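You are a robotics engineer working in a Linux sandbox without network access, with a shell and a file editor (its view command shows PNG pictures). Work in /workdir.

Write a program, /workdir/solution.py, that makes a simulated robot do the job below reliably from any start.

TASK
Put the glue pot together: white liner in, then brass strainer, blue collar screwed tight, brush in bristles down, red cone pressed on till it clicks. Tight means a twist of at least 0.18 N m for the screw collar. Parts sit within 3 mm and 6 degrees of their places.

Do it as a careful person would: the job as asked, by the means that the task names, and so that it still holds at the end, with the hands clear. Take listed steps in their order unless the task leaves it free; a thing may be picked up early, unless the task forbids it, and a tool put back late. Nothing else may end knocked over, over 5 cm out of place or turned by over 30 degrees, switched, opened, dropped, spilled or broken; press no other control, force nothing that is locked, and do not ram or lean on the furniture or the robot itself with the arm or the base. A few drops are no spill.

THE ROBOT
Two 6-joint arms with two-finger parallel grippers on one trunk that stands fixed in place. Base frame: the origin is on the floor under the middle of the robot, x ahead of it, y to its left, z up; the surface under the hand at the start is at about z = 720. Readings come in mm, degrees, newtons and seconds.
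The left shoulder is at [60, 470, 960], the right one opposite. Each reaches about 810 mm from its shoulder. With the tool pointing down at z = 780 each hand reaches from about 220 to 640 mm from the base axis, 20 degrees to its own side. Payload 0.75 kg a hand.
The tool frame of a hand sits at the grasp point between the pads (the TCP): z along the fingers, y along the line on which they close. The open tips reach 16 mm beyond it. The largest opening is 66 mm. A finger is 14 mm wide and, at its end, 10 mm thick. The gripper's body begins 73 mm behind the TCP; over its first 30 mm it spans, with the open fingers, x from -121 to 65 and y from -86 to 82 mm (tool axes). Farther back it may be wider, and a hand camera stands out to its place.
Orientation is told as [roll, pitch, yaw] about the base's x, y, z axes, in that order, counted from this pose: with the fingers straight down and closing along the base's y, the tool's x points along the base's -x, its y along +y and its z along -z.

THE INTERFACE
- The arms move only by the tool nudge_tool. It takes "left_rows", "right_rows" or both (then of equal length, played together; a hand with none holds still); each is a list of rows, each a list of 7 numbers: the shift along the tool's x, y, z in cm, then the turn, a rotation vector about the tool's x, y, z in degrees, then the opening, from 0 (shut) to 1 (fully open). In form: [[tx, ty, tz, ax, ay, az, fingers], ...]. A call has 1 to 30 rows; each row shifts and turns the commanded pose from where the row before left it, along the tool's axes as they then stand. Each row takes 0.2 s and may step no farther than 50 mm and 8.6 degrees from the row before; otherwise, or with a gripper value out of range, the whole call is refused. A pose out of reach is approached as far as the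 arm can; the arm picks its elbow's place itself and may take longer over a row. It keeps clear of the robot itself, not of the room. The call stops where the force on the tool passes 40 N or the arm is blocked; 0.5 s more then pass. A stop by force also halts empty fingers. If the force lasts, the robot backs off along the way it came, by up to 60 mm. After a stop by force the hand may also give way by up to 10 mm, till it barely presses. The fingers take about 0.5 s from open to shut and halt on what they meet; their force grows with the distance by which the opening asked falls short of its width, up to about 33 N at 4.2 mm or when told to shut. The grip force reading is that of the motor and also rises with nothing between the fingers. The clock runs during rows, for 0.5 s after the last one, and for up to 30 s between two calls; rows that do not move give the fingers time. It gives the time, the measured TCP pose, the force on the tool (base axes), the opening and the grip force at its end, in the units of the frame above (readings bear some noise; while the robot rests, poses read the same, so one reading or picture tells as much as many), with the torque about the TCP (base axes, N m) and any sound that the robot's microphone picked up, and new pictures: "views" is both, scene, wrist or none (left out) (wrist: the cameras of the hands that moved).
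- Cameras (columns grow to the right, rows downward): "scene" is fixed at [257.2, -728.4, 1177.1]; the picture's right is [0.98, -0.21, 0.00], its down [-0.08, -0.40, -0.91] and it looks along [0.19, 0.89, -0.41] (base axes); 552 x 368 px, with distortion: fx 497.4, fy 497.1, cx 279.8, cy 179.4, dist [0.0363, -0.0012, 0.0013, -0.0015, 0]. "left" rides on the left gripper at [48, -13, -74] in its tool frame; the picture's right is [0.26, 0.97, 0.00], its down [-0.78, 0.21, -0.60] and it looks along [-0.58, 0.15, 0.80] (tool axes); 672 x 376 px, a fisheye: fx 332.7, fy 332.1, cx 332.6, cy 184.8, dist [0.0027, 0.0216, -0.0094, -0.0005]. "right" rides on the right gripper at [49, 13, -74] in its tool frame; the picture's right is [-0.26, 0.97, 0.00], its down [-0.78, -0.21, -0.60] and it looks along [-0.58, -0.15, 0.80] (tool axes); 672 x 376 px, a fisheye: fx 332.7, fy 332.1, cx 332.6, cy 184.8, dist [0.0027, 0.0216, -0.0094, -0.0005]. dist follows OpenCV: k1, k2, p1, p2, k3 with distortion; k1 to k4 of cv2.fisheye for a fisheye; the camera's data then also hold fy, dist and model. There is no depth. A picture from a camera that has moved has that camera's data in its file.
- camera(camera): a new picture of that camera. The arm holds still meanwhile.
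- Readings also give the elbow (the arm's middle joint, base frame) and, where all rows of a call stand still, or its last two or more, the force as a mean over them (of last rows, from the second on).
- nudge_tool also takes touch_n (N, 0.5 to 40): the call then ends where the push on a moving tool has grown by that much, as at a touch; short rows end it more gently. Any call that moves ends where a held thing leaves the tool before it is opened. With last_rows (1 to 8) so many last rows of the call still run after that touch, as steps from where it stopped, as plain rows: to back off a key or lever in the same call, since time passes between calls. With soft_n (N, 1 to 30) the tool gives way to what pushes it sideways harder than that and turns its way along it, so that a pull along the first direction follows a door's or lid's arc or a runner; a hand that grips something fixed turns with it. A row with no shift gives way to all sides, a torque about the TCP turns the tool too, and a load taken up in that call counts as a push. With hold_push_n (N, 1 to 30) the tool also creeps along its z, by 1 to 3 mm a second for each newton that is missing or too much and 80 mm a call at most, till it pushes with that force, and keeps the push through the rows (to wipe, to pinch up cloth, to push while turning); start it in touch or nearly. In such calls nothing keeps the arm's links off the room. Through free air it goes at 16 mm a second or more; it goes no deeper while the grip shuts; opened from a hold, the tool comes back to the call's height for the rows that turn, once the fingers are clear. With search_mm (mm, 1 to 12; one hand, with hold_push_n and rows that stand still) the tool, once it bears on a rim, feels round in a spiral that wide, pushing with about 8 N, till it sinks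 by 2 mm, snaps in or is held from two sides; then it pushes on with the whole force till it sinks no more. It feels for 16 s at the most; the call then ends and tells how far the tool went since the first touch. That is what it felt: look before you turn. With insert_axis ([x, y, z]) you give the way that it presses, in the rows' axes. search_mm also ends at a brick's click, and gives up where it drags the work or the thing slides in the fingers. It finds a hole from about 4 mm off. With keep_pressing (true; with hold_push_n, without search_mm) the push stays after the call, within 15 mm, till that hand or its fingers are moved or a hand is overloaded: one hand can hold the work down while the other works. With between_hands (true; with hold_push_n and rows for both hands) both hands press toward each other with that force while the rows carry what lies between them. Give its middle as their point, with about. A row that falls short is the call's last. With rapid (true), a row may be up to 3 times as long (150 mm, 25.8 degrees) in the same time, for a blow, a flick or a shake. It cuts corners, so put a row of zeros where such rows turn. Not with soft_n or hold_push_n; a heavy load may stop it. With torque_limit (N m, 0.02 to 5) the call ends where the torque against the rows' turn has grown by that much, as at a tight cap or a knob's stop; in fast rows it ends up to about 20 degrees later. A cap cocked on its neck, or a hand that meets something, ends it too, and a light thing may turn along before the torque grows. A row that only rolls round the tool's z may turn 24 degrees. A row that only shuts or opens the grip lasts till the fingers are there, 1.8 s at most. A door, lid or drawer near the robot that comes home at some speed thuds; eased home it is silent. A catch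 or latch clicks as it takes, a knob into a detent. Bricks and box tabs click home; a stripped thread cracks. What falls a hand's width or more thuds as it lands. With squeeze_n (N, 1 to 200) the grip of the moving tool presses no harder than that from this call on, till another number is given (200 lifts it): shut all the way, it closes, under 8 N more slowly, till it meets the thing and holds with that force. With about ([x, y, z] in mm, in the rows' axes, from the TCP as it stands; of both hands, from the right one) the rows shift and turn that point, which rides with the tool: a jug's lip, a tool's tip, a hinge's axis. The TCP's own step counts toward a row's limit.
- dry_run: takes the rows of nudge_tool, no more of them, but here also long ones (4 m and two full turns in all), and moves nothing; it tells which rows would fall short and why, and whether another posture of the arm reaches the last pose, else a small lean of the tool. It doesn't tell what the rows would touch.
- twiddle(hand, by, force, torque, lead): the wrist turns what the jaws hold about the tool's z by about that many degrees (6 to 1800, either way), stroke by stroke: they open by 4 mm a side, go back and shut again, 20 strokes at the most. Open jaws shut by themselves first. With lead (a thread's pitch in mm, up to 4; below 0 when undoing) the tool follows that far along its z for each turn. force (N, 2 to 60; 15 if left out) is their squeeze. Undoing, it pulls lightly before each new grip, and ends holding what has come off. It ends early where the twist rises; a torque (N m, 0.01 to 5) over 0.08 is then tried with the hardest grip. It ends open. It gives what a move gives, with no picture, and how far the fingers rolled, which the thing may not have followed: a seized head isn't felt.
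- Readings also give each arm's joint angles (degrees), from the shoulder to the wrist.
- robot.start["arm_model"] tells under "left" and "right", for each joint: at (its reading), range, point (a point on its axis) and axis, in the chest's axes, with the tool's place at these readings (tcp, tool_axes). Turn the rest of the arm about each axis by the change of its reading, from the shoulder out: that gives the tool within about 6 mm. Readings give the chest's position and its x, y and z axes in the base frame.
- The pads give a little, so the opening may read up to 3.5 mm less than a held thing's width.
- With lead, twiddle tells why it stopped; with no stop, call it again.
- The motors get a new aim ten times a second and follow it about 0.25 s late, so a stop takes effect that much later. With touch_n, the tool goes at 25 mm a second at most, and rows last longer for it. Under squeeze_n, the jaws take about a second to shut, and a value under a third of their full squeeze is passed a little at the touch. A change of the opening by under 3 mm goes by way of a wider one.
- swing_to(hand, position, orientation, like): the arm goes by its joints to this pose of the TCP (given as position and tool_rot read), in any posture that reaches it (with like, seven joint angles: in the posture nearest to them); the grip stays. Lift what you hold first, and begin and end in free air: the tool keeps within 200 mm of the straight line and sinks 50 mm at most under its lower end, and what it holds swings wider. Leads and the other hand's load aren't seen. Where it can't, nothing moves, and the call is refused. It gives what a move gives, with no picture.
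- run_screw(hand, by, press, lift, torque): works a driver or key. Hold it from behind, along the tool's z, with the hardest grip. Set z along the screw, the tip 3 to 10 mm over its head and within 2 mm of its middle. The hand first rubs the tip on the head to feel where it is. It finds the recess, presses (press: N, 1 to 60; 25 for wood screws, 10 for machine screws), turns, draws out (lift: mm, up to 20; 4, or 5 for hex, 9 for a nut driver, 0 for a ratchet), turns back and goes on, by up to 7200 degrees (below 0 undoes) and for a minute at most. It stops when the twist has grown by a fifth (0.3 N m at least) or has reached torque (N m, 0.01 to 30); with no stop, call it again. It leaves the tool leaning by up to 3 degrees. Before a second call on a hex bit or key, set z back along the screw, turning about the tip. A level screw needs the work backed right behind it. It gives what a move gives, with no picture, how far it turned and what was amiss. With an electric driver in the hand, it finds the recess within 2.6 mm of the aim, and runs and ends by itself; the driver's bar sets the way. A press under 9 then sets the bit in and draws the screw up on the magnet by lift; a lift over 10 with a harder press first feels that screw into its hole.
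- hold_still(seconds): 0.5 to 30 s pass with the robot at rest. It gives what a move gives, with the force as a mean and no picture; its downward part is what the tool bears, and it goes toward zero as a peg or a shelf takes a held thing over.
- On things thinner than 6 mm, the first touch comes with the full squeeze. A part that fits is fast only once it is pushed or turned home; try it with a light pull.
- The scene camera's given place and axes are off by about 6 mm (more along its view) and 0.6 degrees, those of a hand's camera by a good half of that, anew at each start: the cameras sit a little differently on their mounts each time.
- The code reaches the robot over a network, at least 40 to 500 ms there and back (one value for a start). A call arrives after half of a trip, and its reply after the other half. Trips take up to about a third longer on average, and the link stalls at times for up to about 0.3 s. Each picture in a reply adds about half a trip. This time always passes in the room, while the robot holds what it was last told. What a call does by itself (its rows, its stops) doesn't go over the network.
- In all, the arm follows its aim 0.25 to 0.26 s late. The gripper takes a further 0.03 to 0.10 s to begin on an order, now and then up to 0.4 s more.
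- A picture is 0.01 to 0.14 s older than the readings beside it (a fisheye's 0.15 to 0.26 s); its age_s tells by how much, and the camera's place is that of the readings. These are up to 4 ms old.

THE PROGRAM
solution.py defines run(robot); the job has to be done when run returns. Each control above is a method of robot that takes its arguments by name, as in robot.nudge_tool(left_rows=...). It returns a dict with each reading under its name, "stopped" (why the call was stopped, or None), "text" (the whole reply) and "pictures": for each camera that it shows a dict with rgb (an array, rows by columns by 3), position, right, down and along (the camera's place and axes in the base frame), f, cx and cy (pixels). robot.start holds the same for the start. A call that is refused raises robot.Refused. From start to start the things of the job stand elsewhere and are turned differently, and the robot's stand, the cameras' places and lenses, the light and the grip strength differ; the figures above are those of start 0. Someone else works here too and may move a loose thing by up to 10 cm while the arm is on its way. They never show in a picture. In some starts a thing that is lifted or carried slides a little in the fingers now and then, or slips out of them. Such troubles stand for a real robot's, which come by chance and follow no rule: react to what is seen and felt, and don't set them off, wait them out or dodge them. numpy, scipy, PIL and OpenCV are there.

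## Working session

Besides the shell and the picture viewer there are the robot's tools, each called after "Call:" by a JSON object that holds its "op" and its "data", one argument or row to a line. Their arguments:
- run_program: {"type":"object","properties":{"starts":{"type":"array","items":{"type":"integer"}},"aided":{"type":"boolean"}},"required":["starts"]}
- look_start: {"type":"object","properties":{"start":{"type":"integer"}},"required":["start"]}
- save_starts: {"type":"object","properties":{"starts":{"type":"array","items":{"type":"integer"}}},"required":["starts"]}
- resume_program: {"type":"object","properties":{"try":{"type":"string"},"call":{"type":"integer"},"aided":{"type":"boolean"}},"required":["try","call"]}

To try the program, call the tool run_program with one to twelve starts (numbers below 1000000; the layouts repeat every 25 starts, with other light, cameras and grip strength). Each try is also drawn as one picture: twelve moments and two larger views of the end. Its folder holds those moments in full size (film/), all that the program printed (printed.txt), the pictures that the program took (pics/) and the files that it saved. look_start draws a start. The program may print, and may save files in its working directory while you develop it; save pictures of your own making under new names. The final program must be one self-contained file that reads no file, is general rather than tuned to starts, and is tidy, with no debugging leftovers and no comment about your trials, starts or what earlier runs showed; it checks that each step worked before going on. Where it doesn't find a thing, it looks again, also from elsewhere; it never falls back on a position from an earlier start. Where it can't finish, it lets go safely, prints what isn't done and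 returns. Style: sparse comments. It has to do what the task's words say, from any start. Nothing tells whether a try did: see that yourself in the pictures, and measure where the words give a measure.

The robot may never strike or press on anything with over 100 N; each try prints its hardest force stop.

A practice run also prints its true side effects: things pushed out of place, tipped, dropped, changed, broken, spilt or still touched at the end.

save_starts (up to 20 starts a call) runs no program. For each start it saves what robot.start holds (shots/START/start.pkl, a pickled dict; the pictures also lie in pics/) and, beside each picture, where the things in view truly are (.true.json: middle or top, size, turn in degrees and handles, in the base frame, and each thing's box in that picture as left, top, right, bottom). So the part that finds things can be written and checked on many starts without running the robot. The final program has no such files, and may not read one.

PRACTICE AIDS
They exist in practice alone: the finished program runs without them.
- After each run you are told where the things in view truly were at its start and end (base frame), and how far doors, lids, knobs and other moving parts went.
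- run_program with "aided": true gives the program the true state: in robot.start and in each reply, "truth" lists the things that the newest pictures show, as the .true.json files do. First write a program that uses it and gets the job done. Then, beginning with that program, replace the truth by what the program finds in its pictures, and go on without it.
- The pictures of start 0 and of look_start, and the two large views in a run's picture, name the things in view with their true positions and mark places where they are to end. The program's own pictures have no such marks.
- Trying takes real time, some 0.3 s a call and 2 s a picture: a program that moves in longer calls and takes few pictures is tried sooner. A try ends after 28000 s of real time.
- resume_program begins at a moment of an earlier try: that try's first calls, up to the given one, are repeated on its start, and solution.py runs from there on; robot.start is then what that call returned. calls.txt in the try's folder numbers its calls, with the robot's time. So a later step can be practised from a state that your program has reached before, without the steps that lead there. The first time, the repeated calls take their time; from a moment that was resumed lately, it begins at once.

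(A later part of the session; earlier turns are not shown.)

Call:
{"op": "run_program", "data": {
  "starts": [75,79,80,81,82,83,84,85],
  "aided": true
}}

```text
start 75: the program ran to its end; ended at 729 s after 236 calls; force stops 1, the hardest at 40 N; side effects: gp cone is still touched; picture: runs/034_start75/film.png
truly, at the start (base frame, mm): glue pot middle [457.0, -91.0, 759.0], turned -86.0 degrees; liner middle [526.0, 185.0, 755.0], turned -6.0 degrees; strainer middle [539.0, 60.0, 755.0], turned -27.0 degrees; pot brush middle [414.0, 47.0, 777.0], turned 87.0 degrees; screw collar middle [444.0, -239.0, 740.0], turned 71.0 degrees; cone cap middle [533.0, -221.0, 748.0], turned 46.0 degrees; brush holder middle [592.0, -60.0, 749.0], turned -90.0 degrees
truly, at the end (base frame, mm): glue pot middle [457.0, -90.0, 759.0], turned -88.0 degrees; pot brush middle [454.0, -84.0, 809.0], turned 78.0 degrees; screw collar middle [457.0, -90.0, 810.0], turned 90.0 degrees; cone cap middle [518.0, -214.0, 755.0], turned 64.0 degrees; brush holder middle [592.0, -60.0, 749.0], turned -90.0 degrees; heater switch middle [682.0, 376.0, 831.0], turned to -45.0 degrees (shut -45.0, open 45.0); belt speed dial middle [682.0, 319.0, 831.0], turned to -45.0 degrees (shut -45.0, open 45.0); temperature dial middle [682.0, 433.0, 831.0], turned to 0.0 degrees (shut -45.0, open 45.0); belt switch middle [682.0, 262.0, 831.0], turned to -45.0 degrees (shut -45.0, open 45.0); gluer switch middle [682.0, 205.0, 831.0], turned to -45.0 degrees (shut -45.0, open 45.0); size 41 right insole middle [875.0, -412.0, 747.0]; size 41 right insole middle [884.0, -395.0, 740.0]; size 41 right insole middle [867.0, -430.0, 751.0]; size 41 right insole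 middle [857.0, -447.0, 753.0]; size 41 right insole middle [851.0, -463.0, 754.0]; size 41 right insole middle [855.0, -479.0, 756.0]
truly, parts that move: belt speed dial turns from -45 (shut) to 45 (open) degrees: -45 at the start, -45 to -45 on the way, -45 at the end; belt switch turns from -45 (shut) to 45 (open) degrees: -45 at the start, -45 to -45 on the way, -45 at the end; heater switch turns from -45 (shut) to 45 (open) degrees: -45 at the start, -45 to -45 on the way, -45 at the end; gluer switch turns from -45 (shut) to 45 (open) degrees: -45 at the start, -45 to -45 on the way, -45 at the end; temperature dial turns from -45 (shut) to 45 (open) degrees: 0 at the start, 0 to 0 on the way, 0 at the end
DROP liner at [524.5 187.7 760.4]
With the liner: dropped on purpose.
DROP strainer at [533.8  62.4 844.1]
With the strainer: dropped on purpose.
DROP collar at [ 440.9 -240.5  802.7]
With the collar: dropped on purpose.
DROP brush at [418.4   6.1 889.4]
With the brush: dropped on purpose.
DROP cone at [ 528.3 -219.6  762.8]
With the cone: dropped on purpose.
With the cone: the cone does not show in the hand.
With the cone: the cone does not show in the hand.
With the cone: the cone does not show in the hand.
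With the cone: the cone does not show in the hand.
With the cone: the cone does not show in the hand.
With the cone: the cone does not show in the hand.
With the cone: the cone does not show in the hand.
With the cone: the cone does not show in the hand.
Giving up: the cone does not get into its place.
The right hand is not clear: stopped in row 7 (right hand): the force on the tool passed its limit at 40 N (the readings are from after the stop); the commanded pose is now the measured one.
Not done: cone.
real 1099 cpu 191 calls 236

start 79: the program ran to its end; ended at 1092 s after 303 calls; force stops 0; side effects: none; picture: runs/034_start79/film.png
truly, at the start (base frame, mm): glue pot middle [454.0, 47.0, 759.0], turned -94.0 degrees; liner middle [462.0, 161.0, 755.0], turned -113.0 degrees; strainer middle [596.0, 161.0, 755.0], turned -115.0 degrees; pot brush middle [517.0, -145.0, 777.0], turned 45.0 degrees; screw collar middle [435.0, -138.0, 740.0], turned 122.0 degrees; cone cap middle [585.0, -34.0, 748.0], turned -73.0 degrees; brush holder middle [592.0, 40.0, 749.0], turned -90.0 degrees
truly, at the end (base frame, mm): glue pot middle [455.0, 47.0, 759.0], turned -94.0 degrees; screw collar middle [455.0, 47.0, 810.0], turned 98.0 degrees; cone cap middle [455.0, 47.0, 849.0], turned -59.0 degrees; belt switch middle [682.0, 362.0, 831.0], turned to -45.0 degrees (shut -45.0, open 45.0); belt speed dial middle [682.0, 419.0, 831.0], turned to -45.0 degrees (shut -45.0, open 45.0); gluer switch middle [682.0, 305.0, 831.0], turned to -45.0 degrees (shut -45.0, open 45.0); heater switch middle [682.0, 476.0, 831.0], turned to -45.0 degrees (shut -45.0, open 45.0); temperature dial middle [682.0, 533.0, 831.0], turned to 0.0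 degrees (shut -45.0, open 45.0)
truly, parts that move: gluer switch turns from -45 (shut) to 45 (open) degrees: -45 at the start, -45 to -45 on the way, -45 at the end; belt switch turns from -45 (shut) to 45 (open) degrees: -45 at the start, -45 to -45 on the way, -45 at the end; belt speed dial turns from -45 (shut) to 45 (open) degrees: -45 at the start, -45 to -45 on the way, -45 at the end; heater switch turns from -45 (shut) to 45 (open) degrees: -45 at the start, -45 to -45 on the way, -45 at the end; temperature dial turns from -45 (shut) to 45 (open) degrees: 0 at the start, 0 to 0 on the way, 0 at the end
DROP liner at [461.8 163.6 823.6]
With the liner: dropped on purpose.
With the strainer: stopped in row 6 (left hand): the held thing left the tool; the commanded pose is now the measured one.
DROP strainer at [603.3 155.2 763.1]
With the strainer: dropped on purpose.
DROP collar at [455.4 -42.6 863.4]
With the collar: dropped on purpose.
DROP brush at [483.4  -7.6 884.2]
With the brush: dropped on purpose.
DROP cone at [585.6 -37.1 891.9]
With the cone: dropped on purpose.
The glue pot is put together.
real 1637 cpu 415 calls 303

start 80: the program ran to its end; ended at 1311 s after 326 calls; force stops 0; side effects: none; picture: runs/034_start80/film.png
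truly, at the start (base frame, mm): glue pot middle [508.0, 117.0, 759.0], turned 162.0 degrees; liner middle [341.0, 175.0, 755.0], turned -153.0 degrees; strainer middle [356.0, -169.0, 755.0], turned 49.0 degrees; pot brush middle [429.0, -87.0, 777.0], turned -6.0 degrees; screw collar middle [341.0, 34.0, 740.0], turned 172.0 degrees; cone cap middle [317.0, -47.0, 748.0], turned 164.0 degrees; brush holder middle [492.0, -10.0, 749.0], turned -90.0 degrees; gluer switch middle [582.0, 255.0, 831.0], turned to -45.0 degrees (shut -45.0, open 45.0); belt switch middle [582.0, 312.0, 831.0], turned to -45.0 degrees (shut -45.0, open 45.0); belt speed dial middle [582.0, 369.0, 831.0], turned to -45.0 degrees (shut -45.0, open 45.0)
truly, at the end (base frame, mm): glue pot middle [512.0, 117.0, 759.0], turned 160.0 degrees; screw collar middle [512.0, 117.0, 810.0], turned -138.0 degrees; cone cap middle [512.0, 117.0, 849.0], turned -172.0 degrees; heater switch middle [582.0, 426.0, 831.0], turned to -45.0 degrees (shut -45.0, open 45.0); belt speed dial middle [582.0, 369.0, 831.0], turned to -45.0 degrees (shut -45.0, open 45.0); temperature dial middle [582.0, 483.0, 831.0], turned to 0.0 degrees (shut -45.0, open 45.0); belt switch middle [582.0, 312.0, 831.0], turned to -45.0 degrees (shut -45.0, open 45.0); gluer switch middle [582.0, 255.0, 831.0], turned to -45.0 degrees (shut -45.0, open 45.0)
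truly, parts that move: gluer switch turns from -45 (shut) to 45 (open) degrees: -45 at the start, -45 to -45 on the way, -45 at the end; belt switch turns from -45 (shut) to 45 (open) degrees: -45 at the start, -45 to -45 on the way, -45 at the end; belt speed dial turns from -45 (shut) to 45 (open) degrees: -45 at the start, -45 to -45 on the way, -45 at the end; heater switch turns from -45 (shut) to 45 (open) degrees: -45 at the start, -45 to -45 on the way, -45 at the end; temperature dial turns from -45 (shut) to 45 (open) degrees: 0 at the start, 0 to 0 on the way, 0 at the end
DROP liner at [343.9 173.1 826.1]
With the liner: dropped on purpose.
DROP strainer at [ 401.1 -100.6  892.4]
With the strainer: dropped on purpose.
DROP collar at [346.1  33.5 865.7]
With the collar: dropped on purpose.
DROP brush at [426.7 -96.1 832.9]
With the brush: dropped on purpose.
With the brush: the fingers do not get round the brush.
With the brush: the fingers do not get round the brush.
DROP cone at [373.2 -11.3 931.3]
With the cone: dropped on purpose.
The glue pot is put together.
real 2048 cpu 694 calls 326

start 81: the program ran to its end; ended at 876 s after 280 calls; force stops 0; side effects: none; picture: runs/034_start81/film.png
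truly, at the start (base frame, mm): glue pot middle [403.0, 88.0, 759.0], turned -106.0 degrees; liner middle [422.0, 307.0, 755.0], turned -93.0 degrees; strainer middle [536.0, 210.0, 755.0], turned -38.0 degrees; pot brush middle [553.0, 15.0, 777.0], turned -25.0 degrees; screw collar middle [445.0, -53.0, 740.0], turned 86.0 degrees; cone cap middle [482.0, -151.0, 748.0], turned -166.0 degrees; gluer switch middle [632.0, 355.0, 831.0], turned to -45.0 degrees (shut -45.0, open 45.0); belt switch middle [632.0, 412.0, 831.0], turned to -45.0 degrees (shut -45.0, open 45.0); brush holder middle [542.0, 90.0, 749.0], turned -90.0 degrees; belt speed dial middle [632.0, 469.0, 831.0], turned to -45.0 degrees (shut -45.0, open 45.0); heater switch middle [632.0, 526.0, 831.0], turned to -45.0 degrees (shut -45.0, open 45.0); temperature dial middle [632.0, 583.0, 831.0], turned to 0.0 degrees (shut -45.0, open 45.0)
truly, at the end (base frame, mm): glue pot middle [403.0, 88.0, 759.0], turned -106.0 degrees; pot brush middle [402.0, 89.0, 809.0], turned -37.0 degrees; screw collar middle [403.0, 88.0, 810.0], turned 86.0 degrees; cone cap middle [382.0, -288.0, 738.0], turned -58.0 degrees; belt switch middle [632.0, 412.0, 831.0], turned to -45.0 degrees (shut -45.0, open 45.0); gluer switch middle [632.0, 355.0, 831.0], turned to -45.0 degrees (shut -45.0, open 45.0); belt speed dial middle [632.0, 469.0, 831.0], turned to -45.0 degrees (shut -45.0, open 45.0); heater switch middle [632.0, 526.0, 831.0], turned to -45.0 degrees (shut -45.0, open 45.0); temperature dial middle [632.0, 583.0, 831.0], turned to 0.0 degrees (shut -45.0, open 45.0); brush holder middle [542.0, 90.0, 749.0], turned -90.0 degrees
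truly, parts that move: gluer switch turns from -45 (shut) to 45 (open) degrees: -45 at the start, -45 to -45 on the way, -45 at the end; belt switch turns from -45 (shut) to 45 (open) degrees: -45 at the start, -45 to -45 on the way, -45 at the end; belt speed dial turns from -45 (shut) to 45 (open) degrees: -45 at the start, -45 to -45 on the way, -45 at the end; heater switch turns from -45 (shut) to 45 (open) degrees: -45 at the start, -45 to -45 on the way, -45 at the end; temperature dial turns from -45 (shut) to 45 (open) degrees: 0 at the start, 0 to 0 on the way, 0 at the end
DROP liner at [431.9 163.  849.5]
With the liner: dropped on purpose.
DROP strainer at [539.2 206.9 805.4]
With the strainer: dropped on purpose.
DROP collar at [444.6 -27.4 866.8]
With the collar: dropped on purpose.
With the collar: the collar has moved.
DROP brush at [536.   20.2 890.9]
With the brush: dropped on purpose.
DROP cone at [464.7 -46.6 912.6]
With the cone: dropped on purpose.
With the cone: the cone does not show in the hand.
With the cone: the cone does not show in the hand.
With the cone: the cone does not show in the hand.
With the cone: the cone does not show in the hand.
With the cone: the cone does not show in the hand.
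With the cone: the cone does not show in the hand.
With the cone: the cone does not show in the hand.
With the cone: the cone does not show in the hand.
Giving up: the cone does not get into its place.
Not done: cone.
real 1343 cpu 299 calls 280

start 82: the program ran to its end; ended at 659 s after 168 calls; force stops 0; side effects: gp collar on the floor; picture: runs/034_start82/film.png
truly, at the start (base frame, mm): glue pot middle [420.0, 196.0, 759.0], turned -17.0 degrees; liner middle [550.0, 284.0, 755.0], turned 135.0 degrees; strainer middle [471.0, 42.0, 755.0], turned -49.0 degrees; pot brush middle [534.0, -60.0, 777.0], turned 150.0 degrees; screw collar middle [402.0, -106.0, 740.0], turned 15.0 degrees; cone cap middle [391.0, 2.0, 748.0], turned 55.0 degrees; brush holder middle [542.0, 140.0, 749.0], turned -90.0 degrees; gluer switch middle [632.0, 405.0, 831.0], turned to -45.0 degrees (shut -45.0, open 45.0); belt switch middle [632.0, 462.0, 831.0], turned to -45.0 degrees (shut -45.0, open 45.0)
truly, at the end (base frame, mm): glue pot middle [420.0, 196.0, 759.0], turned -17.0 degrees; liner middle [421.0, 196.0, 772.0], turned 94.0 degrees; strainer middle [422.0, 195.0, 781.0], turned 14.0 degrees; pot brush middle [534.0, -60.0, 777.0], turned 150.0 degrees; cone cap middle [368.0, 9.0, 748.0], turned 44.0 degrees; belt speed dial middle [632.0, 519.0, 831.0], turned to -45.0 degrees (shut -45.0, open 45.0); belt switch middle [632.0, 462.0, 831.0], turned to -45.0 degrees (shut -45.0, open 45.0); heater switch middle [632.0, 576.0, 831.0], turned to -45.0 degrees (shut -45.0, open 45.0); gluer switch middle [632.0, 405.0, 831.0], turned to -45.0 degrees (shut -45.0, open 45.0); temperature dial middle [632.0, 633.0, 831.0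], turned to 0.0 degrees (shut -45.0, open 45.0)
truly, parts that move: gluer switch turns from -45 (shut) to 45 (open) degrees: -45 at the start, -45 to -45 on the way, -45 at the end; belt switch turns from -45 (shut) to 45 (open) degrees: -45 at the start, -45 to -45 on the way, -45 at the end; belt speed dial turns from -45 (shut) to 45 (open) degrees: -45 at the start, -45 to -45 on the way, -45 at the end; heater switch turns from -45 (shut) to 45 (open) degrees: -45 at the start, -45 to -45 on the way, -45 at the end; temperature dial turns from -45 (shut) to 45 (open) degrees: 0 at the start, 0 to 0 on the way, 0 at the end
DROP liner at [541.1 285.9 899.3]
With the liner: dropped on purpose.
With the strainer: stopped in row 10 (left hand): the held thing left the tool; the commanded pose is now the measured one.
DROP collar at [410.1 -27.9 861.9]
With the collar: dropped on purpose.
Giving up: the collar is nowhere to be seen.
Not done: collar, brush, cone.
real 1106 cpu 277 calls 168

start 83: the program ran to its end; ended at 959 s after 285 calls; force stops 0; side effects: none; picture: runs/034_start83/film.png
truly, at the start (base frame, mm): glue pot middle [486.0, -71.0, 759.0], turned -2.0 degrees; liner middle [488.0, 180.0, 755.0], turned 74.0 degrees; strainer middle [581.0, 76.0, 755.0], turned 62.0 degrees; pot brush middle [498.0, 107.0, 777.0], turned 3.0 degrees; screw collar middle [502.0, -270.0, 740.0], turned 59.0 degrees; cone cap middle [613.0, -89.0, 748.0], turned -78.0 degrees; brush holder middle [592.0, -10.0, 749.0], turned -90.0 degrees; gluer switch middle [682.0, 255.0, 831.0], turned to -45.0 degrees (shut -45.0, open 45.0)
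truly, at the end (base frame, mm): glue pot middle [487.0, -70.0, 759.0], turned -3.0 degrees; pot brush middle [485.0, -70.0, 809.0], turned -55.0 degrees; screw collar middle [487.0, -70.0, 810.0], turned 42.0 degrees; cone cap middle [562.0, -68.0, 738.0], turned -168.0 degrees; belt speed dial middle [682.0, 369.0, 831.0], turned to -45.0 degrees (shut -45.0, open 45.0); heater switch middle [682.0, 426.0, 831.0], turned to -45.0 degrees (shut -45.0, open 45.0); belt switch middle [682.0, 312.0, 831.0], turned to -45.0 degrees (shut -45.0, open 45.0); temperature dial middle [682.0, 483.0, 831.0], turned to 0.0 degrees (shut -45.0, open 45.0); gluer switch middle [682.0, 255.0, 831.0], turned to -45.0 degrees (shut -45.0, open 45.0)
truly, parts that move: gluer switch turns from -45 (shut) to 45 (open) degrees: -45 at the start, -45 to -45 on the way, -45 at the end; heater switch turns from -45 (shut) to 45 (open) degrees: -45 at the start, -45 to -45 on the way, -45 at the end; temperature dial turns from -45 (shut) to 45 (open) degrees: 0 at the start, 0 to 0 on the way, 0 at the end; belt switch turns from -45 (shut) to 45 (open) degrees: -45 at the start, -45 to -45 on the way, -45 at the end; belt speed dial turns from -45 (shut) to 45 (open) degrees: -45 at the start, -45 to -45 on the way, -45 at the end
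DROP liner at [493.2 173.7 853.2]
With the liner: dropped on purpose.
DROP strainer at [582.8  73.3 849.2]
With the strainer: dropped on purpose.
DROP collar at [ 510.5 -158.4  868.3]
With the collar: dropped on purpose.
DROP brush at [493.4  78.9 875.9]
With the brush: dropped on purpose.
DROP cone at [ 611.9 -102.6  902.3]
With the cone: dropped on purpose.
With the cone: no hand can bring the cone to the pot.
With the cone: no hand can bring the cone to the pot.
With the cone: no hand can bring the cone to the pot.
With the cone: no hand can bring the cone to the pot.
With the cone: no hand can bring the cone to the pot.
With the cone: no hand can bring the cone to the pot.
With the cone: no hand can bring the cone to the pot.
With the cone: no hand can bring the cone to the pot.
Giving up: the cone does not get into its place.
Not done: cone.
real 1396 cpu 344 calls 285

start 84: the program ran to its end; ended at 166 s after 42 calls; force stops 0; side effects: none; picture: runs/034_start84/film.png
truly, at the start (base frame, mm): glue pot middle [504.0, 66.0, 759.0], turned -106.0 degrees; liner middle [639.0, 135.0, 755.0], turned 29.0 degrees; strainer middle [595.0, 219.0, 755.0], turned -155.0 degrees; pot brush middle [471.0, 268.0, 777.0], turned -166.0 degrees; screw collar middle [496.0, -144.0, 740.0], turned 108.0 degrees; cone cap middle [619.0, -107.0, 748.0], turned -1.0 degrees; brush holder middle [642.0, 40.0, 749.0], turned -90.0 degrees; gluer switch middle [732.0, 305.0, 831.0], turned to -45.0 degrees (shut -45.0, open 45.0); belt switch middle [732.0, 362.0, 831.0], turned to -45.0 degrees (shut -45.0, open 45.0)
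truly, at the end (base frame, mm): glue pot middle [504.0, 66.0, 759.0], turned -106.0 degrees; liner middle [667.0, 120.0, 744.0], turned -33.0 degrees; strainer middle [595.0, 219.0, 755.0], turned -155.0 degrees; pot brush middle [471.0, 268.0, 777.0], turned -166.0 degrees; screw collar middle [496.0, -144.0, 740.0], turned 108.0 degrees; cone cap middle [619.0, -107.0, 748.0], turned -1.0 degrees; belt switch middle [732.0, 362.0, 831.0], turned to -45.0 degrees (shut -45.0, open 45.0); belt speed dial middle [732.0, 419.0, 831.0], turned to -45.0 degrees (shut -45.0, open 45.0); gluer switch middle [732.0, 305.0, 831.0], turned to -45.0 degrees (shut -45.0, open 45.0); heater switch middle [732.0, 476.0, 831.0], turned to -45.0 degrees (shut -45.0, open 45.0); temperature dial middle [732.0, 533.0, 831.0], turned to 0.0 degrees (shut -45.0, open 45.0)
truly, parts that move: gluer switch turns from -45 (shut) to 45 (open) degrees: -45 at the start, -45 to -45 on the way, -45 at the end; belt switch turns from -45 (shut) to 45 (open) degrees: -45 at the start, -45 to -45 on the way, -45 at the end; belt speed dial turns from -45 (shut) to 45 (open) degrees: -45 at the start, -45 to -45 on the way, -45 at the end; heater switch turns from -45 (shut) to 45 (open) degrees: -45 at the start, -45 to -45 on the way, -45 at the end; temperature dial turns from -45 (shut) to 45 (open) degrees: 0 at the start, 0 to 0 on the way, 0 at the end
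DROP liner at [566.9  79.2 851.1]
With the liner: dropped on purpose.
With the liner: no hand can bring the liner to the pot.
With the liner: no hand can bring the liner to the pot.
With the liner: no hand can bring the liner to the pot.
With the liner: no hand can bring the liner to the pot.
With the liner: no hand can bring the liner to the pot.
With the liner: no hand can bring the liner to the pot.
With the liner: no hand can bring the liner to the pot.
With the liner: no hand can bring the liner to the pot.
Giving up: the liner does not get into its place.
Not done: liner, strainer, collar, brush, cone.
real 319 cpu 75 calls 42

start 85: the program ran to its end; ended at 983 s after 305 calls; force stops 0; side effects: none; picture: runs/034_start85/film.png
truly, at the start (base frame, mm): glue pot middle [415.0, 55.0, 759.0], turned -2.0 degrees; liner middle [417.0, 226.0, 755.0], turned 117.0 degrees; strainer middle [521.0, 180.0, 755.0], turned 134.0 degrees; pot brush middle [554.0, -132.0, 777.0], turned 132.0 degrees; screw collar middle [446.0, -150.0, 740.0], turned -42.0 degrees; cone cap middle [386.0, -61.0, 748.0], turned 29.0 degrees; brush holder middle [542.0, 40.0, 749.0], turned -90.0 degrees; gluer switch middle [632.0, 305.0, 831.0], turned to -45.0 degrees (shut -45.0, open 45.0); belt switch middle [632.0, 362.0, 831.0], turned to -45.0 degrees (shut -45.0, open 45.0)
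truly, at the end (base frame, mm): glue pot middle [415.0, 54.0, 759.0], turned -2.0 degrees; screw collar middle [415.0, 54.0, 810.0], turned -71.0 degrees; cone cap middle [415.0, 54.0, 849.0], turned 93.0 degrees; belt switch middle [632.0, 362.0, 831.0], turned to -45.0 degrees (shut -45.0, open 45.0); belt speed dial middle [632.0, 419.0, 831.0], turned to -45.0 degrees (shut -45.0, open 45.0); gluer switch middle [632.0, 305.0, 831.0], turned to -45.0 degrees (shut -45.0, open 45.0); heater switch middle [632.0, 476.0, 831.0], turned to -45.0 degrees (shut -45.0, open 45.0); temperature dial middle [632.0, 533.0, 831.0], turned to 0.0 degrees (shut -45.0, open 45.0)
truly, parts that move: gluer switch turns from -45 (shut) to 45 (open) degrees: -45 at the start, -45 to -45 on the way, -45 at the end; belt switch turns from -45 (shut) to 45 (open) degrees: -45 at the start, -45 to -45 on the way, -45 at the end; belt speed dial turns from -45 (shut) to 45 (open) degrees: -45 at the start, -45 to -45 on the way, -45 at the end; heater switch turns from -45 (shut) to 45 (open) degrees: -45 at the start, -45 to -45 on the way, -45 at the end; temperature dial turns from -45 (shut) to 45 (open) degrees: 0 at the start, 0 to 0 on the way, 0 at the end
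DROP liner at [423.1 219.8 846.4]
With the liner: dropped on purpose.
DROP strainer at [522.6 177.1 807.1]
With the strainer: dropped on purpose.
DROP collar at [ 451.1 -153.1  803.8]
With the collar: dropped on purpose.
DROP brush at [ 563.7 -131.   852.7]
With the brush: dropped on purpose.
DROP cone at [390.6 -61.7 924.1]
With the cone: dropped on purpose.
The glue pot is put together.
real 1505 cpu 373 calls 305
```

```bash
cd /workdir && ls && wc -l src/*.py && cat src/g_job.py
```

```text
__pycache__
bak
build.sh
dev
pics
runs
shots
solution.py
src
start0
  307 src/a_geo.py
  331 src/b_see.py
   59 src/c_arm.py
  307 src/d_world.py
  191 src/e_rig.py
  162 src/f_plan.py
  458 src/g_job.py
 1815 total
class Job:
    """The steps of the job. Each reads from the world's state what is to be done, so any can be tried again."""

    def __init__(self, robot):
        self.rig = Rig(robot)
        self.world, self.planner = self.rig.world, Planner(self.rig)
        self.start = {camera: View(camera, picture) for camera, picture in robot.start["pictures"].items()}
        self.turned, self.resists = 0.0, False
        self.lost, self.tries = None, 0

    def survey(self):
        """Finds the things, the table, and each hand's camera against its fingers."""
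        rig, world, scene = self.rig, self.world, self.start["scene"]
        world.absorb([scene, *(self.start[hand] for hand in HANDS)])
        charted = [scene]
        for hand, arm in sorted(rig.arms.items(), key=lambda item: item[1].side * item[1].position[1]):
            views, openings = [self.start[hand]], [arm.opening]
            for opening, (x, y, z), heading, tilt in ((53, (330, 300, 1050), 0, -35), (38, (370, 200, 990), -40, 0)):
                arm.grip = opening / 66
                with suppress(Trouble):
                    rig.travel(hand, np.array([x, y * arm.side, z]), leaning(heading * arm.side, tilt))
                views += rig.pictures(hand)
                openings.append(arm.opening)
            world.see_fingers(hand, [copy(view) for view in views], openings)
            world.absorb(views[1:], SHAPES)
            arm.grip = 1.0
            with suppress(Trouble):
                self.stand_by(hand)
            charted += views[1:] + rig.look(hand, wanted=SHAPES)
        if "pot" not in world.nodes:
            self.find("pot")
        scene.eye, scene.axes, _ = world.pose("scene camera")
        world.chart = Chart(world.pose("table")[0][2])
        world.chart.add(charted, rig.obstacles())

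    def stand_by(self, hand):
        """Takes the hand out of the way, with its camera on the pot or else on the middle of the table."""
        side = self.rig.arms[hand].side
        pot = self.world.pose("pot")[0] if "pot" in self.world.nodes else PATCHES.mean(0)
        position = np.array([360, side * max(370, side * pot[1] + 300), 990])
        towards = pot + 50 * UP - position
        tilt = np.clip(np.arctan2(np.hypot(*towards[:2]) + 60, 60 - towards[2]) / RAD - 38, 0, 25)
        if np.linalg.norm(self.world.pose(hand)[0] - position) > 40:
            self.rig.travel(hand, position, leaning(bearing(towards), tilt))

    def spot(self, name, *cameras):
        """Looks for a thing on the table and then on the pot, and for any part that it may have knocked over."""
        world, views = self.world, self.rig.look(*cameras, wanted=[name])
        for part in ORDER:
            if part != name and world.carrier(part) == "table" and not world.shows(part):
                world.seek(views, part)
        if name == "pot" or world.shows(name):
            return world.shows(name)
        for height, view in product(np.arange(PARTS[name].seat, PARTS[name].mouth + 10, 12), views):
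            world.put(name, "pot", height * UP, np.eye(3), [2, 2, 5, 3, 3, 0.1])
            world.aim_view(view)
            sighting = world.track(view, name)
            if sighting.sure() and sighting.colour > 0.5:
                world.accept(sighting, world.measure(sighting))
            if world.shows(name):
                return True
        world.forget(name)
        return False

    def overlook(self, place):
        """Takes a hand's camera over a place on the table, and returns that hand."""
        rig, world = self.rig, self.world
        hand = min(HANDS, key=lambda hand: (world.carried_by(hand), -rig.arms[hand].side * place[1]))
        frame = leaning(bearing(place - rig.arms[hand].chain.shoulder), 0)
        self.stand_by(other(hand))
        rig.travel(hand, rig.within_reach(hand, place + frame @ [90, 0, -230], frame), frame)
        return hand

    def find(self, name):
        """Looks for a thing from where the hands are, and then over one patch of the table after another."""
        self.lost = None
        self.world.upset |= {name} - {"pot"}
        if self.spot(name, *HANDS, "scene"):
            return
        last = min((arm.position for arm in self.rig.arms.values()), key=lambda position: position[2])
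        for patch in sorted(PATCHES, key=lambda patch: np.linalg.norm(patch - last)):
            with suppress(Trouble):
                if self.spot(name, self.overlook(patch), "scene"):
                    return
        raise GiveUp(f"the {name} is nowhere to be seen")

    def reconsider(self, name):
        """Looks at a thing for which no way was found, and at its surroundings, each time from another side."""
        rig, world = self.rig, self.world
        hand = self.overlook(world.pose(name)[0] + rot([0, 0, 140 * self.tries]) @ [40, 0, 0])
        world.chart.add(rig.look(hand, wanted=world.carried_by("table")), rig.obstacles())
        if not world.shows(name):
            self.lost = name

    def expect(self, name, place, *cameras):
        """Makes sure that a thing is still about where it was."""
        rig, world = self.rig, self.world
        rig.look(*cameras, wanted=[name])
        if not world.shows(cameras[0]):
            world.unsettle()
        if not (world.shows(name) and world.shows(cameras[0])):
            rig.look(*HANDS, "scene", wanted=[name])
        if not world.shows(name):
            self.lost = name
            raise Trouble(f"the {name} does not show")
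        if np.linalg.norm(world.pose(name)[0] - place) > 15:
            raise Trouble(f"the {name} has moved")

    def has_slipped(self, name):
        return self.rig.arms[self.world.carrier(name)].opening < 0.5 * PARTS[name].width

    def check_hold(self, name):
        if self.has_slipped(name):
            raise Trouble(f"the {name} has slipped out")

    def recover(self):
        """Gets the hands free after a step has failed, and lets what has fallen come to rest."""
        rig, world = self.rig, self.world
        for hand, arm in rig.arms.items():
            for name in filter(self.has_slipped, world.carried_by(hand)):
                world.forget(name)
                arm.grip = 1.0
                rig.play(hand, arm.rest(25))
            rig.withdraw(hand)

    def miss(self, hand, pose, point):
        """How far a point of the tool is off its goal, across and in height, and how far the tool leans."""
        (position, frame), (at, axes, _) = pose, self.world.pose(hand)
        miss = position + frame @ point - at - axes @ point
        return np.array([np.hypot(*miss[:2]), abs(miss[2]), np.hypot(*rotvec(frame @ axes.T)[:2])])

    def settle(self, hand, goal, point, tolerance, look):
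        """Corrects the hand until this point of the tool is over its goal, and about as high."""
        for attempt in range(8):
            allowed = (tolerance + 0.2 * attempt) * np.array([1, 3, 0.8])
            self.rig.hop(hand, *goal())
            miss = self.miss(hand, goal(), point)
            if attempt and miss[1] > 10:
                raise Trouble(f"something is in the way of the {hand} hand")
            if (miss < allowed).all():
                look()
                if (self.miss(hand, goal(), point) < allowed + [0.3, 1, 0.2]).all():
                    return
        raise Trouble(f"the {hand} hand does not settle")

    def seize(self, name, hand, held, near):
        """Comes down on the thing from above and shuts the fingers on it."""
        rig, world = self.rig, self.world
        base = world.pose(name)[0]

        def goal(height):
            foot, axes, _ = world.pose(name)
            return holding_pose(held, foot + height * UP, axes[:, 2], near)

        def look():
            self.expect(name, base, hand)

        self.stand_by(other(hand))
        top = max((SHAPES[part].hull @ world.pose(part)[1][2]).max() + world.pose(part)[0][2]
                  for part in [name, *world.carried_by(name)])
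        above = top + 18 - goal(0)[0][2] - near[2] @ GRIP
        rig.arms[hand].grip = wide_open(name) / 66
        position, axes = goal(above + 20)
        rig.travel(hand, rig.within_reach(hand, position - 70 * axes[:, 2] * [1, 1, 0], axes), axes)
        look()
        self.settle(hand, lambda: goal(above), GRIP, 1.5, look)
        rig.shift(hand, *goal(0))
        look()
        if max(self.miss(hand, goal(0), GRIP)[:2]) > 4:
            rig.shift(hand, *goal(0))
        if max(self.miss(hand, goal(0), GRIP)[:2]) > 6:
            raise Trouble(f"the fingers do not get round the {name}")
        rig.grip(hand, 0)
        if not 0.6 * PARTS[name].width < rig.arms[hand].opening < PARTS[name].width + 9:
            rig.grip(hand, wide_open(name))
            raise Trouble(f"the fingers have missed the {name}")

    def pick(self, name, hand, held, near):
        self.seize(name, hand, held, near)
        self.world.hand_over(name, hand, [1.5, 1, 1.5, 1.5, 2, 1.5])
        self.rig.rise(hand, 25)
        self.rig.look(hand)

    def let_go(self, name, hand):
        self.rig.grip(hand, wide_open(name))
        self.rig.withdraw(hand)

    def put_down(self, name, hand, pose, near):
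        rig, world = self.rig, self.world

        def goal(height):
            return holding_pose(self.held(name), pose[0] + height * UP, pose[1], near)

        rig.travel(hand, *goal(30))
        rig.look(hand)
        self.check_hold(name)
        self.settle(hand, lambda: goal(5), self.held(name)[0], 3, lambda: None)
        rig.press(hand, 4, 8)
        self.check_hold(name)
        world.set_down(name, *world.pose(name)[:2], 4)
        self.let_go(name, hand)
        rig.look(hand, wanted=[name])

    def held(self, name):
        node = self.world.nodes[name]
        return node.base, node.frame[:, 2]

    def seating(self, name):
        """How far the part is above its seat and off the pot's axis, and how far it leans."""
        base, frame, _ = self.world.relative(name, "pot")
        middle = base + 0.6 * SHAPES[name].height * frame[:, 2]
        return base[2] - PARTS[name].seat, np.hypot(*middle[:2]), angle(frame[:, 2], UP)

    def sink(self, name, hand):
        """Lets the part down into the pot, and feels its way where it is held up."""
        before, feel = np.inf, {}
        for force in (5, 6, 7, 7, 7):
            height = self.seating(name)[0]
            stuck = height > before - 3
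            if height < 14 or (stuck and feel):
                return
            before, feel = height, {"search_mm": min(4 + self.tries, 8)} if stuck else {}
            self.rig.press(hand, force, height, **feel)

    def insert(self, name, hand, near):
        rig, world, part = self.rig, self.world, PARTS[name]
        place = world.pose("pot")[0]

        def goal(height):
            base, frame, _ = world.pose("pot")
            return holding_pose(self.held(name), base + height * frame[:, 2], frame[:, 2], near)

        def look():
            self.check_hold(name)
            self.expect("pot", place, hand, other(hand))
            if not world.shows(name):
                raise Trouble(f"the {name} does not show in the hand")

        def settle(height, tolerance):
            self.settle(hand, lambda: goal(height), self.held(name)[0], tolerance, look)

        self.stand_by(other(hand))
        rig.travel(hand, *goal(part.mouth + 30))
        look()
        settle(part.mouth + 7, 2 if name == "cone" else 1.1)
        if name == "brush":
            rig.shift(hand, *goal(part.seat + 22))
            settle(part.seat + 2.5, 0.7)
        elif name == "cone":
            rig.shift(hand, *goal(part.seat + 34))
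            settle(part.seat + 14, 0.9)
            rig.press(hand, 5, 16)
        else:
            self.sink(name, hand)
        look()
        height, offset, _ = self.seating(name)
        if height > 0.75 * (part.mouth - part.seat) or offset > 10:
            rig.shift(hand, *goal(part.mouth + 15))
            world.loosen(name, [2] * 6)
            raise Trouble(f"the {name} does not go in")
        loose = {"collar": THREAD, "cone": 1.5}.get(name, 0)
        world.put(name, "pot", (part.seat + loose) * UP, np.eye(3),
                  [2, 2, 1, 0.3, 0.3, 0.1] if name == "brush" else [0.8, 0.8, 1.5, 0.7, 0.7, 0.1])
        self.let_go(name, hand)

    def deliver(self, name):
        hand = self.world.carrier(name)
        self.check_hold(name)
        cost, near = self.planner.at_pot(name, hand, self.held(name))
        if cost < np.inf:
            self.insert(name, hand, near)
        else:
            self.put_down(name, hand, *self.planner.stopover(name, hand, self.held(name)))

    def slide_pot(self):
        """Slides the pot to where a hand can stand straight over it."""
        rig, world, spared = self.rig, self.world, ["pot", *self.world.carried_by("pot")]
        name, base = "collar" if "collar" in spared else "pot", world.pose("pot")[0]
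        way = self.planner.pot_place() - base
        costs = sum(self.planner.costs(name, (world.pose(name)[0] + shift, UP), spared) for shift in (0, way))
        if costs.min() == np.inf:
            raise NoWay("no hand can slide the pot", "pot")
        hand, held, near = self.planner.choose(name, costs, spared)
        self.seize(name, hand, held, near)
        position, axes, _ = world.pose(hand)
        try:
            rig.shift(hand, position + way, axes, 4)
        finally:
            world.set_down("pot", base + world.pose(hand)[0] - position, np.eye(3), 4)
            self.let_go(name, hand)
        self.expect("pot", base + way, hand, other(hand))

    def hover(self, hand, point, height, frame, tolerance):
        """Brings this point of the tool onto the pot's axis, this high above the pot's foot."""
        place = self.world.pose("pot")[0]

        def goal(higher=0):
            return self.world.pose("pot")[0] + (height + higher) * UP - frame @ point, frame

        def look():
            self.expect("pot", place, hand, other(hand))

        self.stand_by(other(hand))
        self.rig.travel(hand, self.rig.within_reach(hand, *goal(15)), frame)
        self.settle(hand, goal, point, tolerance, look)
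        return goal

    def stroke(self, hand, undo):
        """Turns the collar by most of a turn while pressing the pot down. Returns the twist that it then bears."""
        rig, world, arm = self.rig, self.world, self.rig.arms[hand]
        top = PARTS["collar"].seat + self.seating("collar")[0] + SHOULDER
        middle = arm.chain.senses[5] * arm.chain.posture(world.pose("pot")[0] + top * UP, DOWN)[5]
        heading = middle + (-160 if undo else 160)
        arm.grip = 1.0
        goal = self.hover(hand, np.array([0, 0, 16]), top + 7, leaning(heading, 0), 1.0)
        rig.shift(hand, *goal(-28))
        rig.grip(hand, 0)
        before, twists = arm.q[5], [0.0]
        try:
            if abs(arm.opening - PARTS["collar"].width) > 5:
                raise Trouble("the fingers have missed the collar")
            if undo:
                rig.roll(hand, -min(self.turned + 40, 300), 8, hold_push_n=3)
            else:
                quick = np.clip(850 - self.turned, 0, 300)
                stop = quick and rig.roll(hand, quick, 10, hold_push_n=8, torque_limit=0.2)
                stop = stop or (quick < 300 and rig.roll(hand, 300 - quick, 4, hold_push_n=8, torque_limit=0.2))
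                while stop and len(twists) < 16 and twists[-1] < 0.4:
                    rig.roll(hand, 1, 0.5, hold_push_n=8)
                    twists.append(arm.twist)
        finally:
            turn = arm.chain.senses[5] * (arm.q[5] - before)
            self.turned = max(0.0, self.turned + turn)
            world.nodes["collar"].base[2] -= PITCH * turn / 360
            world.loosen("collar", [0.2, 0.2, 1, 0.5, 0.5, 0])
            world.loosen("pot", [1.5, 1.5, 0, 0, 0, 0])
            self.let_go("collar", hand)
        return max(twists[-1] - 0.1, np.mean(twists[-3:]))

    def tighten(self, hand):
        """Tells whether the collar is down and tight, or else goes on with it. If it resists early, it is undone."""
        height, _, lean = self.inspect("collar")
        if self.resists and height < 2.5 and lean < 4:
            return True
        if height > THREAD + 5:
            self.retake("collar")
        else:
            self.resists = self.stroke(hand, undo=self.resists) > 0.27
        return False

    def retake(self, name):
        self.tries += 1
        spared = ["pot", *self.world.carried_by("pot")]
        self.pick(name, *self.planner.choose(name, self.planner.costs(name), spared))

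    def push_home(self, name, force):
        """Presses on the part's top with the fingertips."""
        rig, world, shape = self.rig, self.world, SHAPES[name]
        pot, top = world.pose("pot")[0], PARTS[name].seat + self.seating(name)[0] + shape.height
        poses = [(hand, leaning(bearing(pot - arm.chain.shoulder), tilt))
                 for tilt in range(0, 50, 10) for hand, arm in rig.arms.items()]
        hand, frame = min(poses, key=lambda pose: rig.strain(pose[0], pot + (top + 20) * UP, pose[1], 20)
                          + angle(pose[1][:, 2], -UP))
        rig.arms[hand].grip = (10 if name == "cone" else 2 * shape.radius - 12) / 66
        self.hover(hand, np.array([3 + 5 * (frame[2, 0] < -0.1), 0, 16]), top + 7, frame, 1.2)
        rig.press(hand, force, 30)
        world.loosen(name, [0.5, 0.5, 3, 1, 1, 0])
        rig.rise(hand, 30)

    def inspect(self, name):
        """Looks at a part on the pot, if need be with both hands out of the way."""
        rig, world = self.rig, self.world
        rig.look(*HANDS, wanted=["pot", name])
        if not world.shows(name):
            for hand in HANDS:
                self.stand_by(hand)
            rig.look(*HANDS, "scene", wanted=["pot", name])
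        if not world.shows(name):
            self.lost = name
            raise Trouble(f"the {name} does not show on the pot")
        return self.seating(name)

    def seat(self, name):
        """Checks a part on the pot, and mends what is amiss. Tells whether nothing was."""
        height, offset, lean = self.inspect(name)
        sits = abs(height) < 2.2 and offset < min(1.7 + 0.3 * self.tries, 2.6) and lean < 4
        if sits and (name != "cone" or self.rig.latched):
            return True
        if name == "brush" or (self.tries > 2 and height > 8):
            self.retake(name)
        else:
            self.tries += 1
            self.push_home(name, min(12 + 4 * self.tries, 28) if name == "cone" else 8)
        return False

    def advance(self, name):
        """Takes the next step with a part, and tells whether it now sits as it should."""
        world = self.world
        for thing in ("pot", *ORDER):
            if thing not in world.nodes or thing == self.lost:
                self.find(thing)
            if thing != name and (hand := world.carrier(thing)) in HANDS:
                self.put_down(thing, hand, *self.planner.stopover(thing, hand, self.held(thing)))
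        carrier = world.carrier(name)
        hand = self.planner.upright_hand(world.pose("pot")[0], 7 if carrier == "pot" else 0)
        if carrier in HANDS:
            self.deliver(name)
        elif name == "collar" and not hand:
            self.slide_pot()
        elif carrier == "table":
            part = self.planner.first_to_take(name) if self.tries > 1 else name
            self.pick(part, *self.planner.pickup(part))
        else:
            return self.tighten(hand) if name == "collar" else self.seat(name)
        return False

    def fit(self, name):
        self.tries, self.rig.latched, failure = 0, False, None
        for _ in range(30):
            try:
                if failure:
                    self.recover()
                if isinstance(failure, NoWay):
                    self.reconsider(failure.thing)
                failure = None
                if self.advance(name):
                    return
            except Trouble as trouble:
                print(f"With the {name}: {trouble}.")
                self.tries, failure = self.tries + 1, trouble
            if self.tries > 8:
                break
        raise GiveUp(f"the {name} does not get into its place")

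    def leave(self, hand):
        """Puts down what the hand still holds, and takes it clear."""
        world, planner = self.world, self.planner
        self.recover()
        for name in world.carried_by(hand):
            self.put_down(name, hand, *planner.stopover(name, hand, self.held(name), onward=False))
        self.stand_by(hand)


def run(robot):
    job, left = Job(robot), list(ORDER)
    try:
        job.survey()
        while left:
            job.fit(left[0])
            left.pop(0)
    except (GiveUp, Trouble, robot.Refused) as reason:
        print(f"Giving up: {reason}.")
    for hand in sorted(HANDS, key=lambda hand: job.world.pose(hand)[0][2]):
        try:
            job.leave(hand)
        except (Trouble, robot.Refused) as reason:
            print(f"The {hand} hand is not clear: {reason}.")
    print("Not done: " + ", ".join(left) + "." if left else "The glue pot is put together.")
```

```bash
cd /workdir && ls runs/034_start75 runs/034_start81 && grep -n "" runs/034_start75/printed.txt | tail -40
```

```text
runs/034_start75:
calls.txt
debug.txt
film
film.png
log.pkl
pics
printed.txt
solution.py
state104.pkl
state116.pkl
state126.pkl
state138.pkl
state150.pkl
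state168.pkl
state169.pkl
state179.pkl
state193.pkl
state204.pkl
state205.pkl
state214.pkl
state22.pkl
state38.pkl
state47.pkl
state48.pkl
state57.pkl
state71.pkl
state79.pkl
state80.pkl
state90.pkl

runs/034_start81:
calls.txt
debug.txt
film
film.png
log.pkl
pics
printed.txt
solution.py
state112.pkl
state121.pkl
state134.pkl
state147.pkl
state159.pkl
state179.pkl
state180.pkl
state190.pkl
state204.pkl
state21.pkl
state218.pkl
state219.pkl
state229.pkl
state245.pkl
state36.pkl
state46.pkl
state47.pkl
state57.pkl
state71.pkl
state81.pkl
state82.pkl
state91.pkl
1:DROP liner at [524.5 187.7 760.4]
2:With the liner: dropped on purpose.
3:DROP strainer at [533.8  62.4 844.1]
4:With the strainer: dropped on purpose.
5:DROP collar at [ 440.9 -240.5  802.7]
6:With the collar: dropped on purpose.
7:DROP brush at [418.4   6.1 889.4]
8:With the brush: dropped on purpose.
9:DROP cone at [ 528.3 -219.6  762.8]
10:With the cone: dropped on purpose.
11:With the cone: the cone does not show in the hand.
12:With the cone: the cone does not show in the hand.
13:With the cone: the cone does not show in the hand.
14:With the cone: the cone does not show in the hand.
15:With the cone: the cone does not show in the hand.
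16:With the cone: the cone does not show in the hand.
17:With the cone: the cone does not show in the hand.
18:With the cone: the cone does not show in the hand.
19:Giving up: the cone does not get into its place.
20:The right hand is not clear: stopped in row 7 (right hand): the force on the tool passed its limit at 40 N (the readings are from after the stop); the commanded pose is now the measured one.
21:Not done: cone.
22:real 1099 cpu 191 calls 236
```

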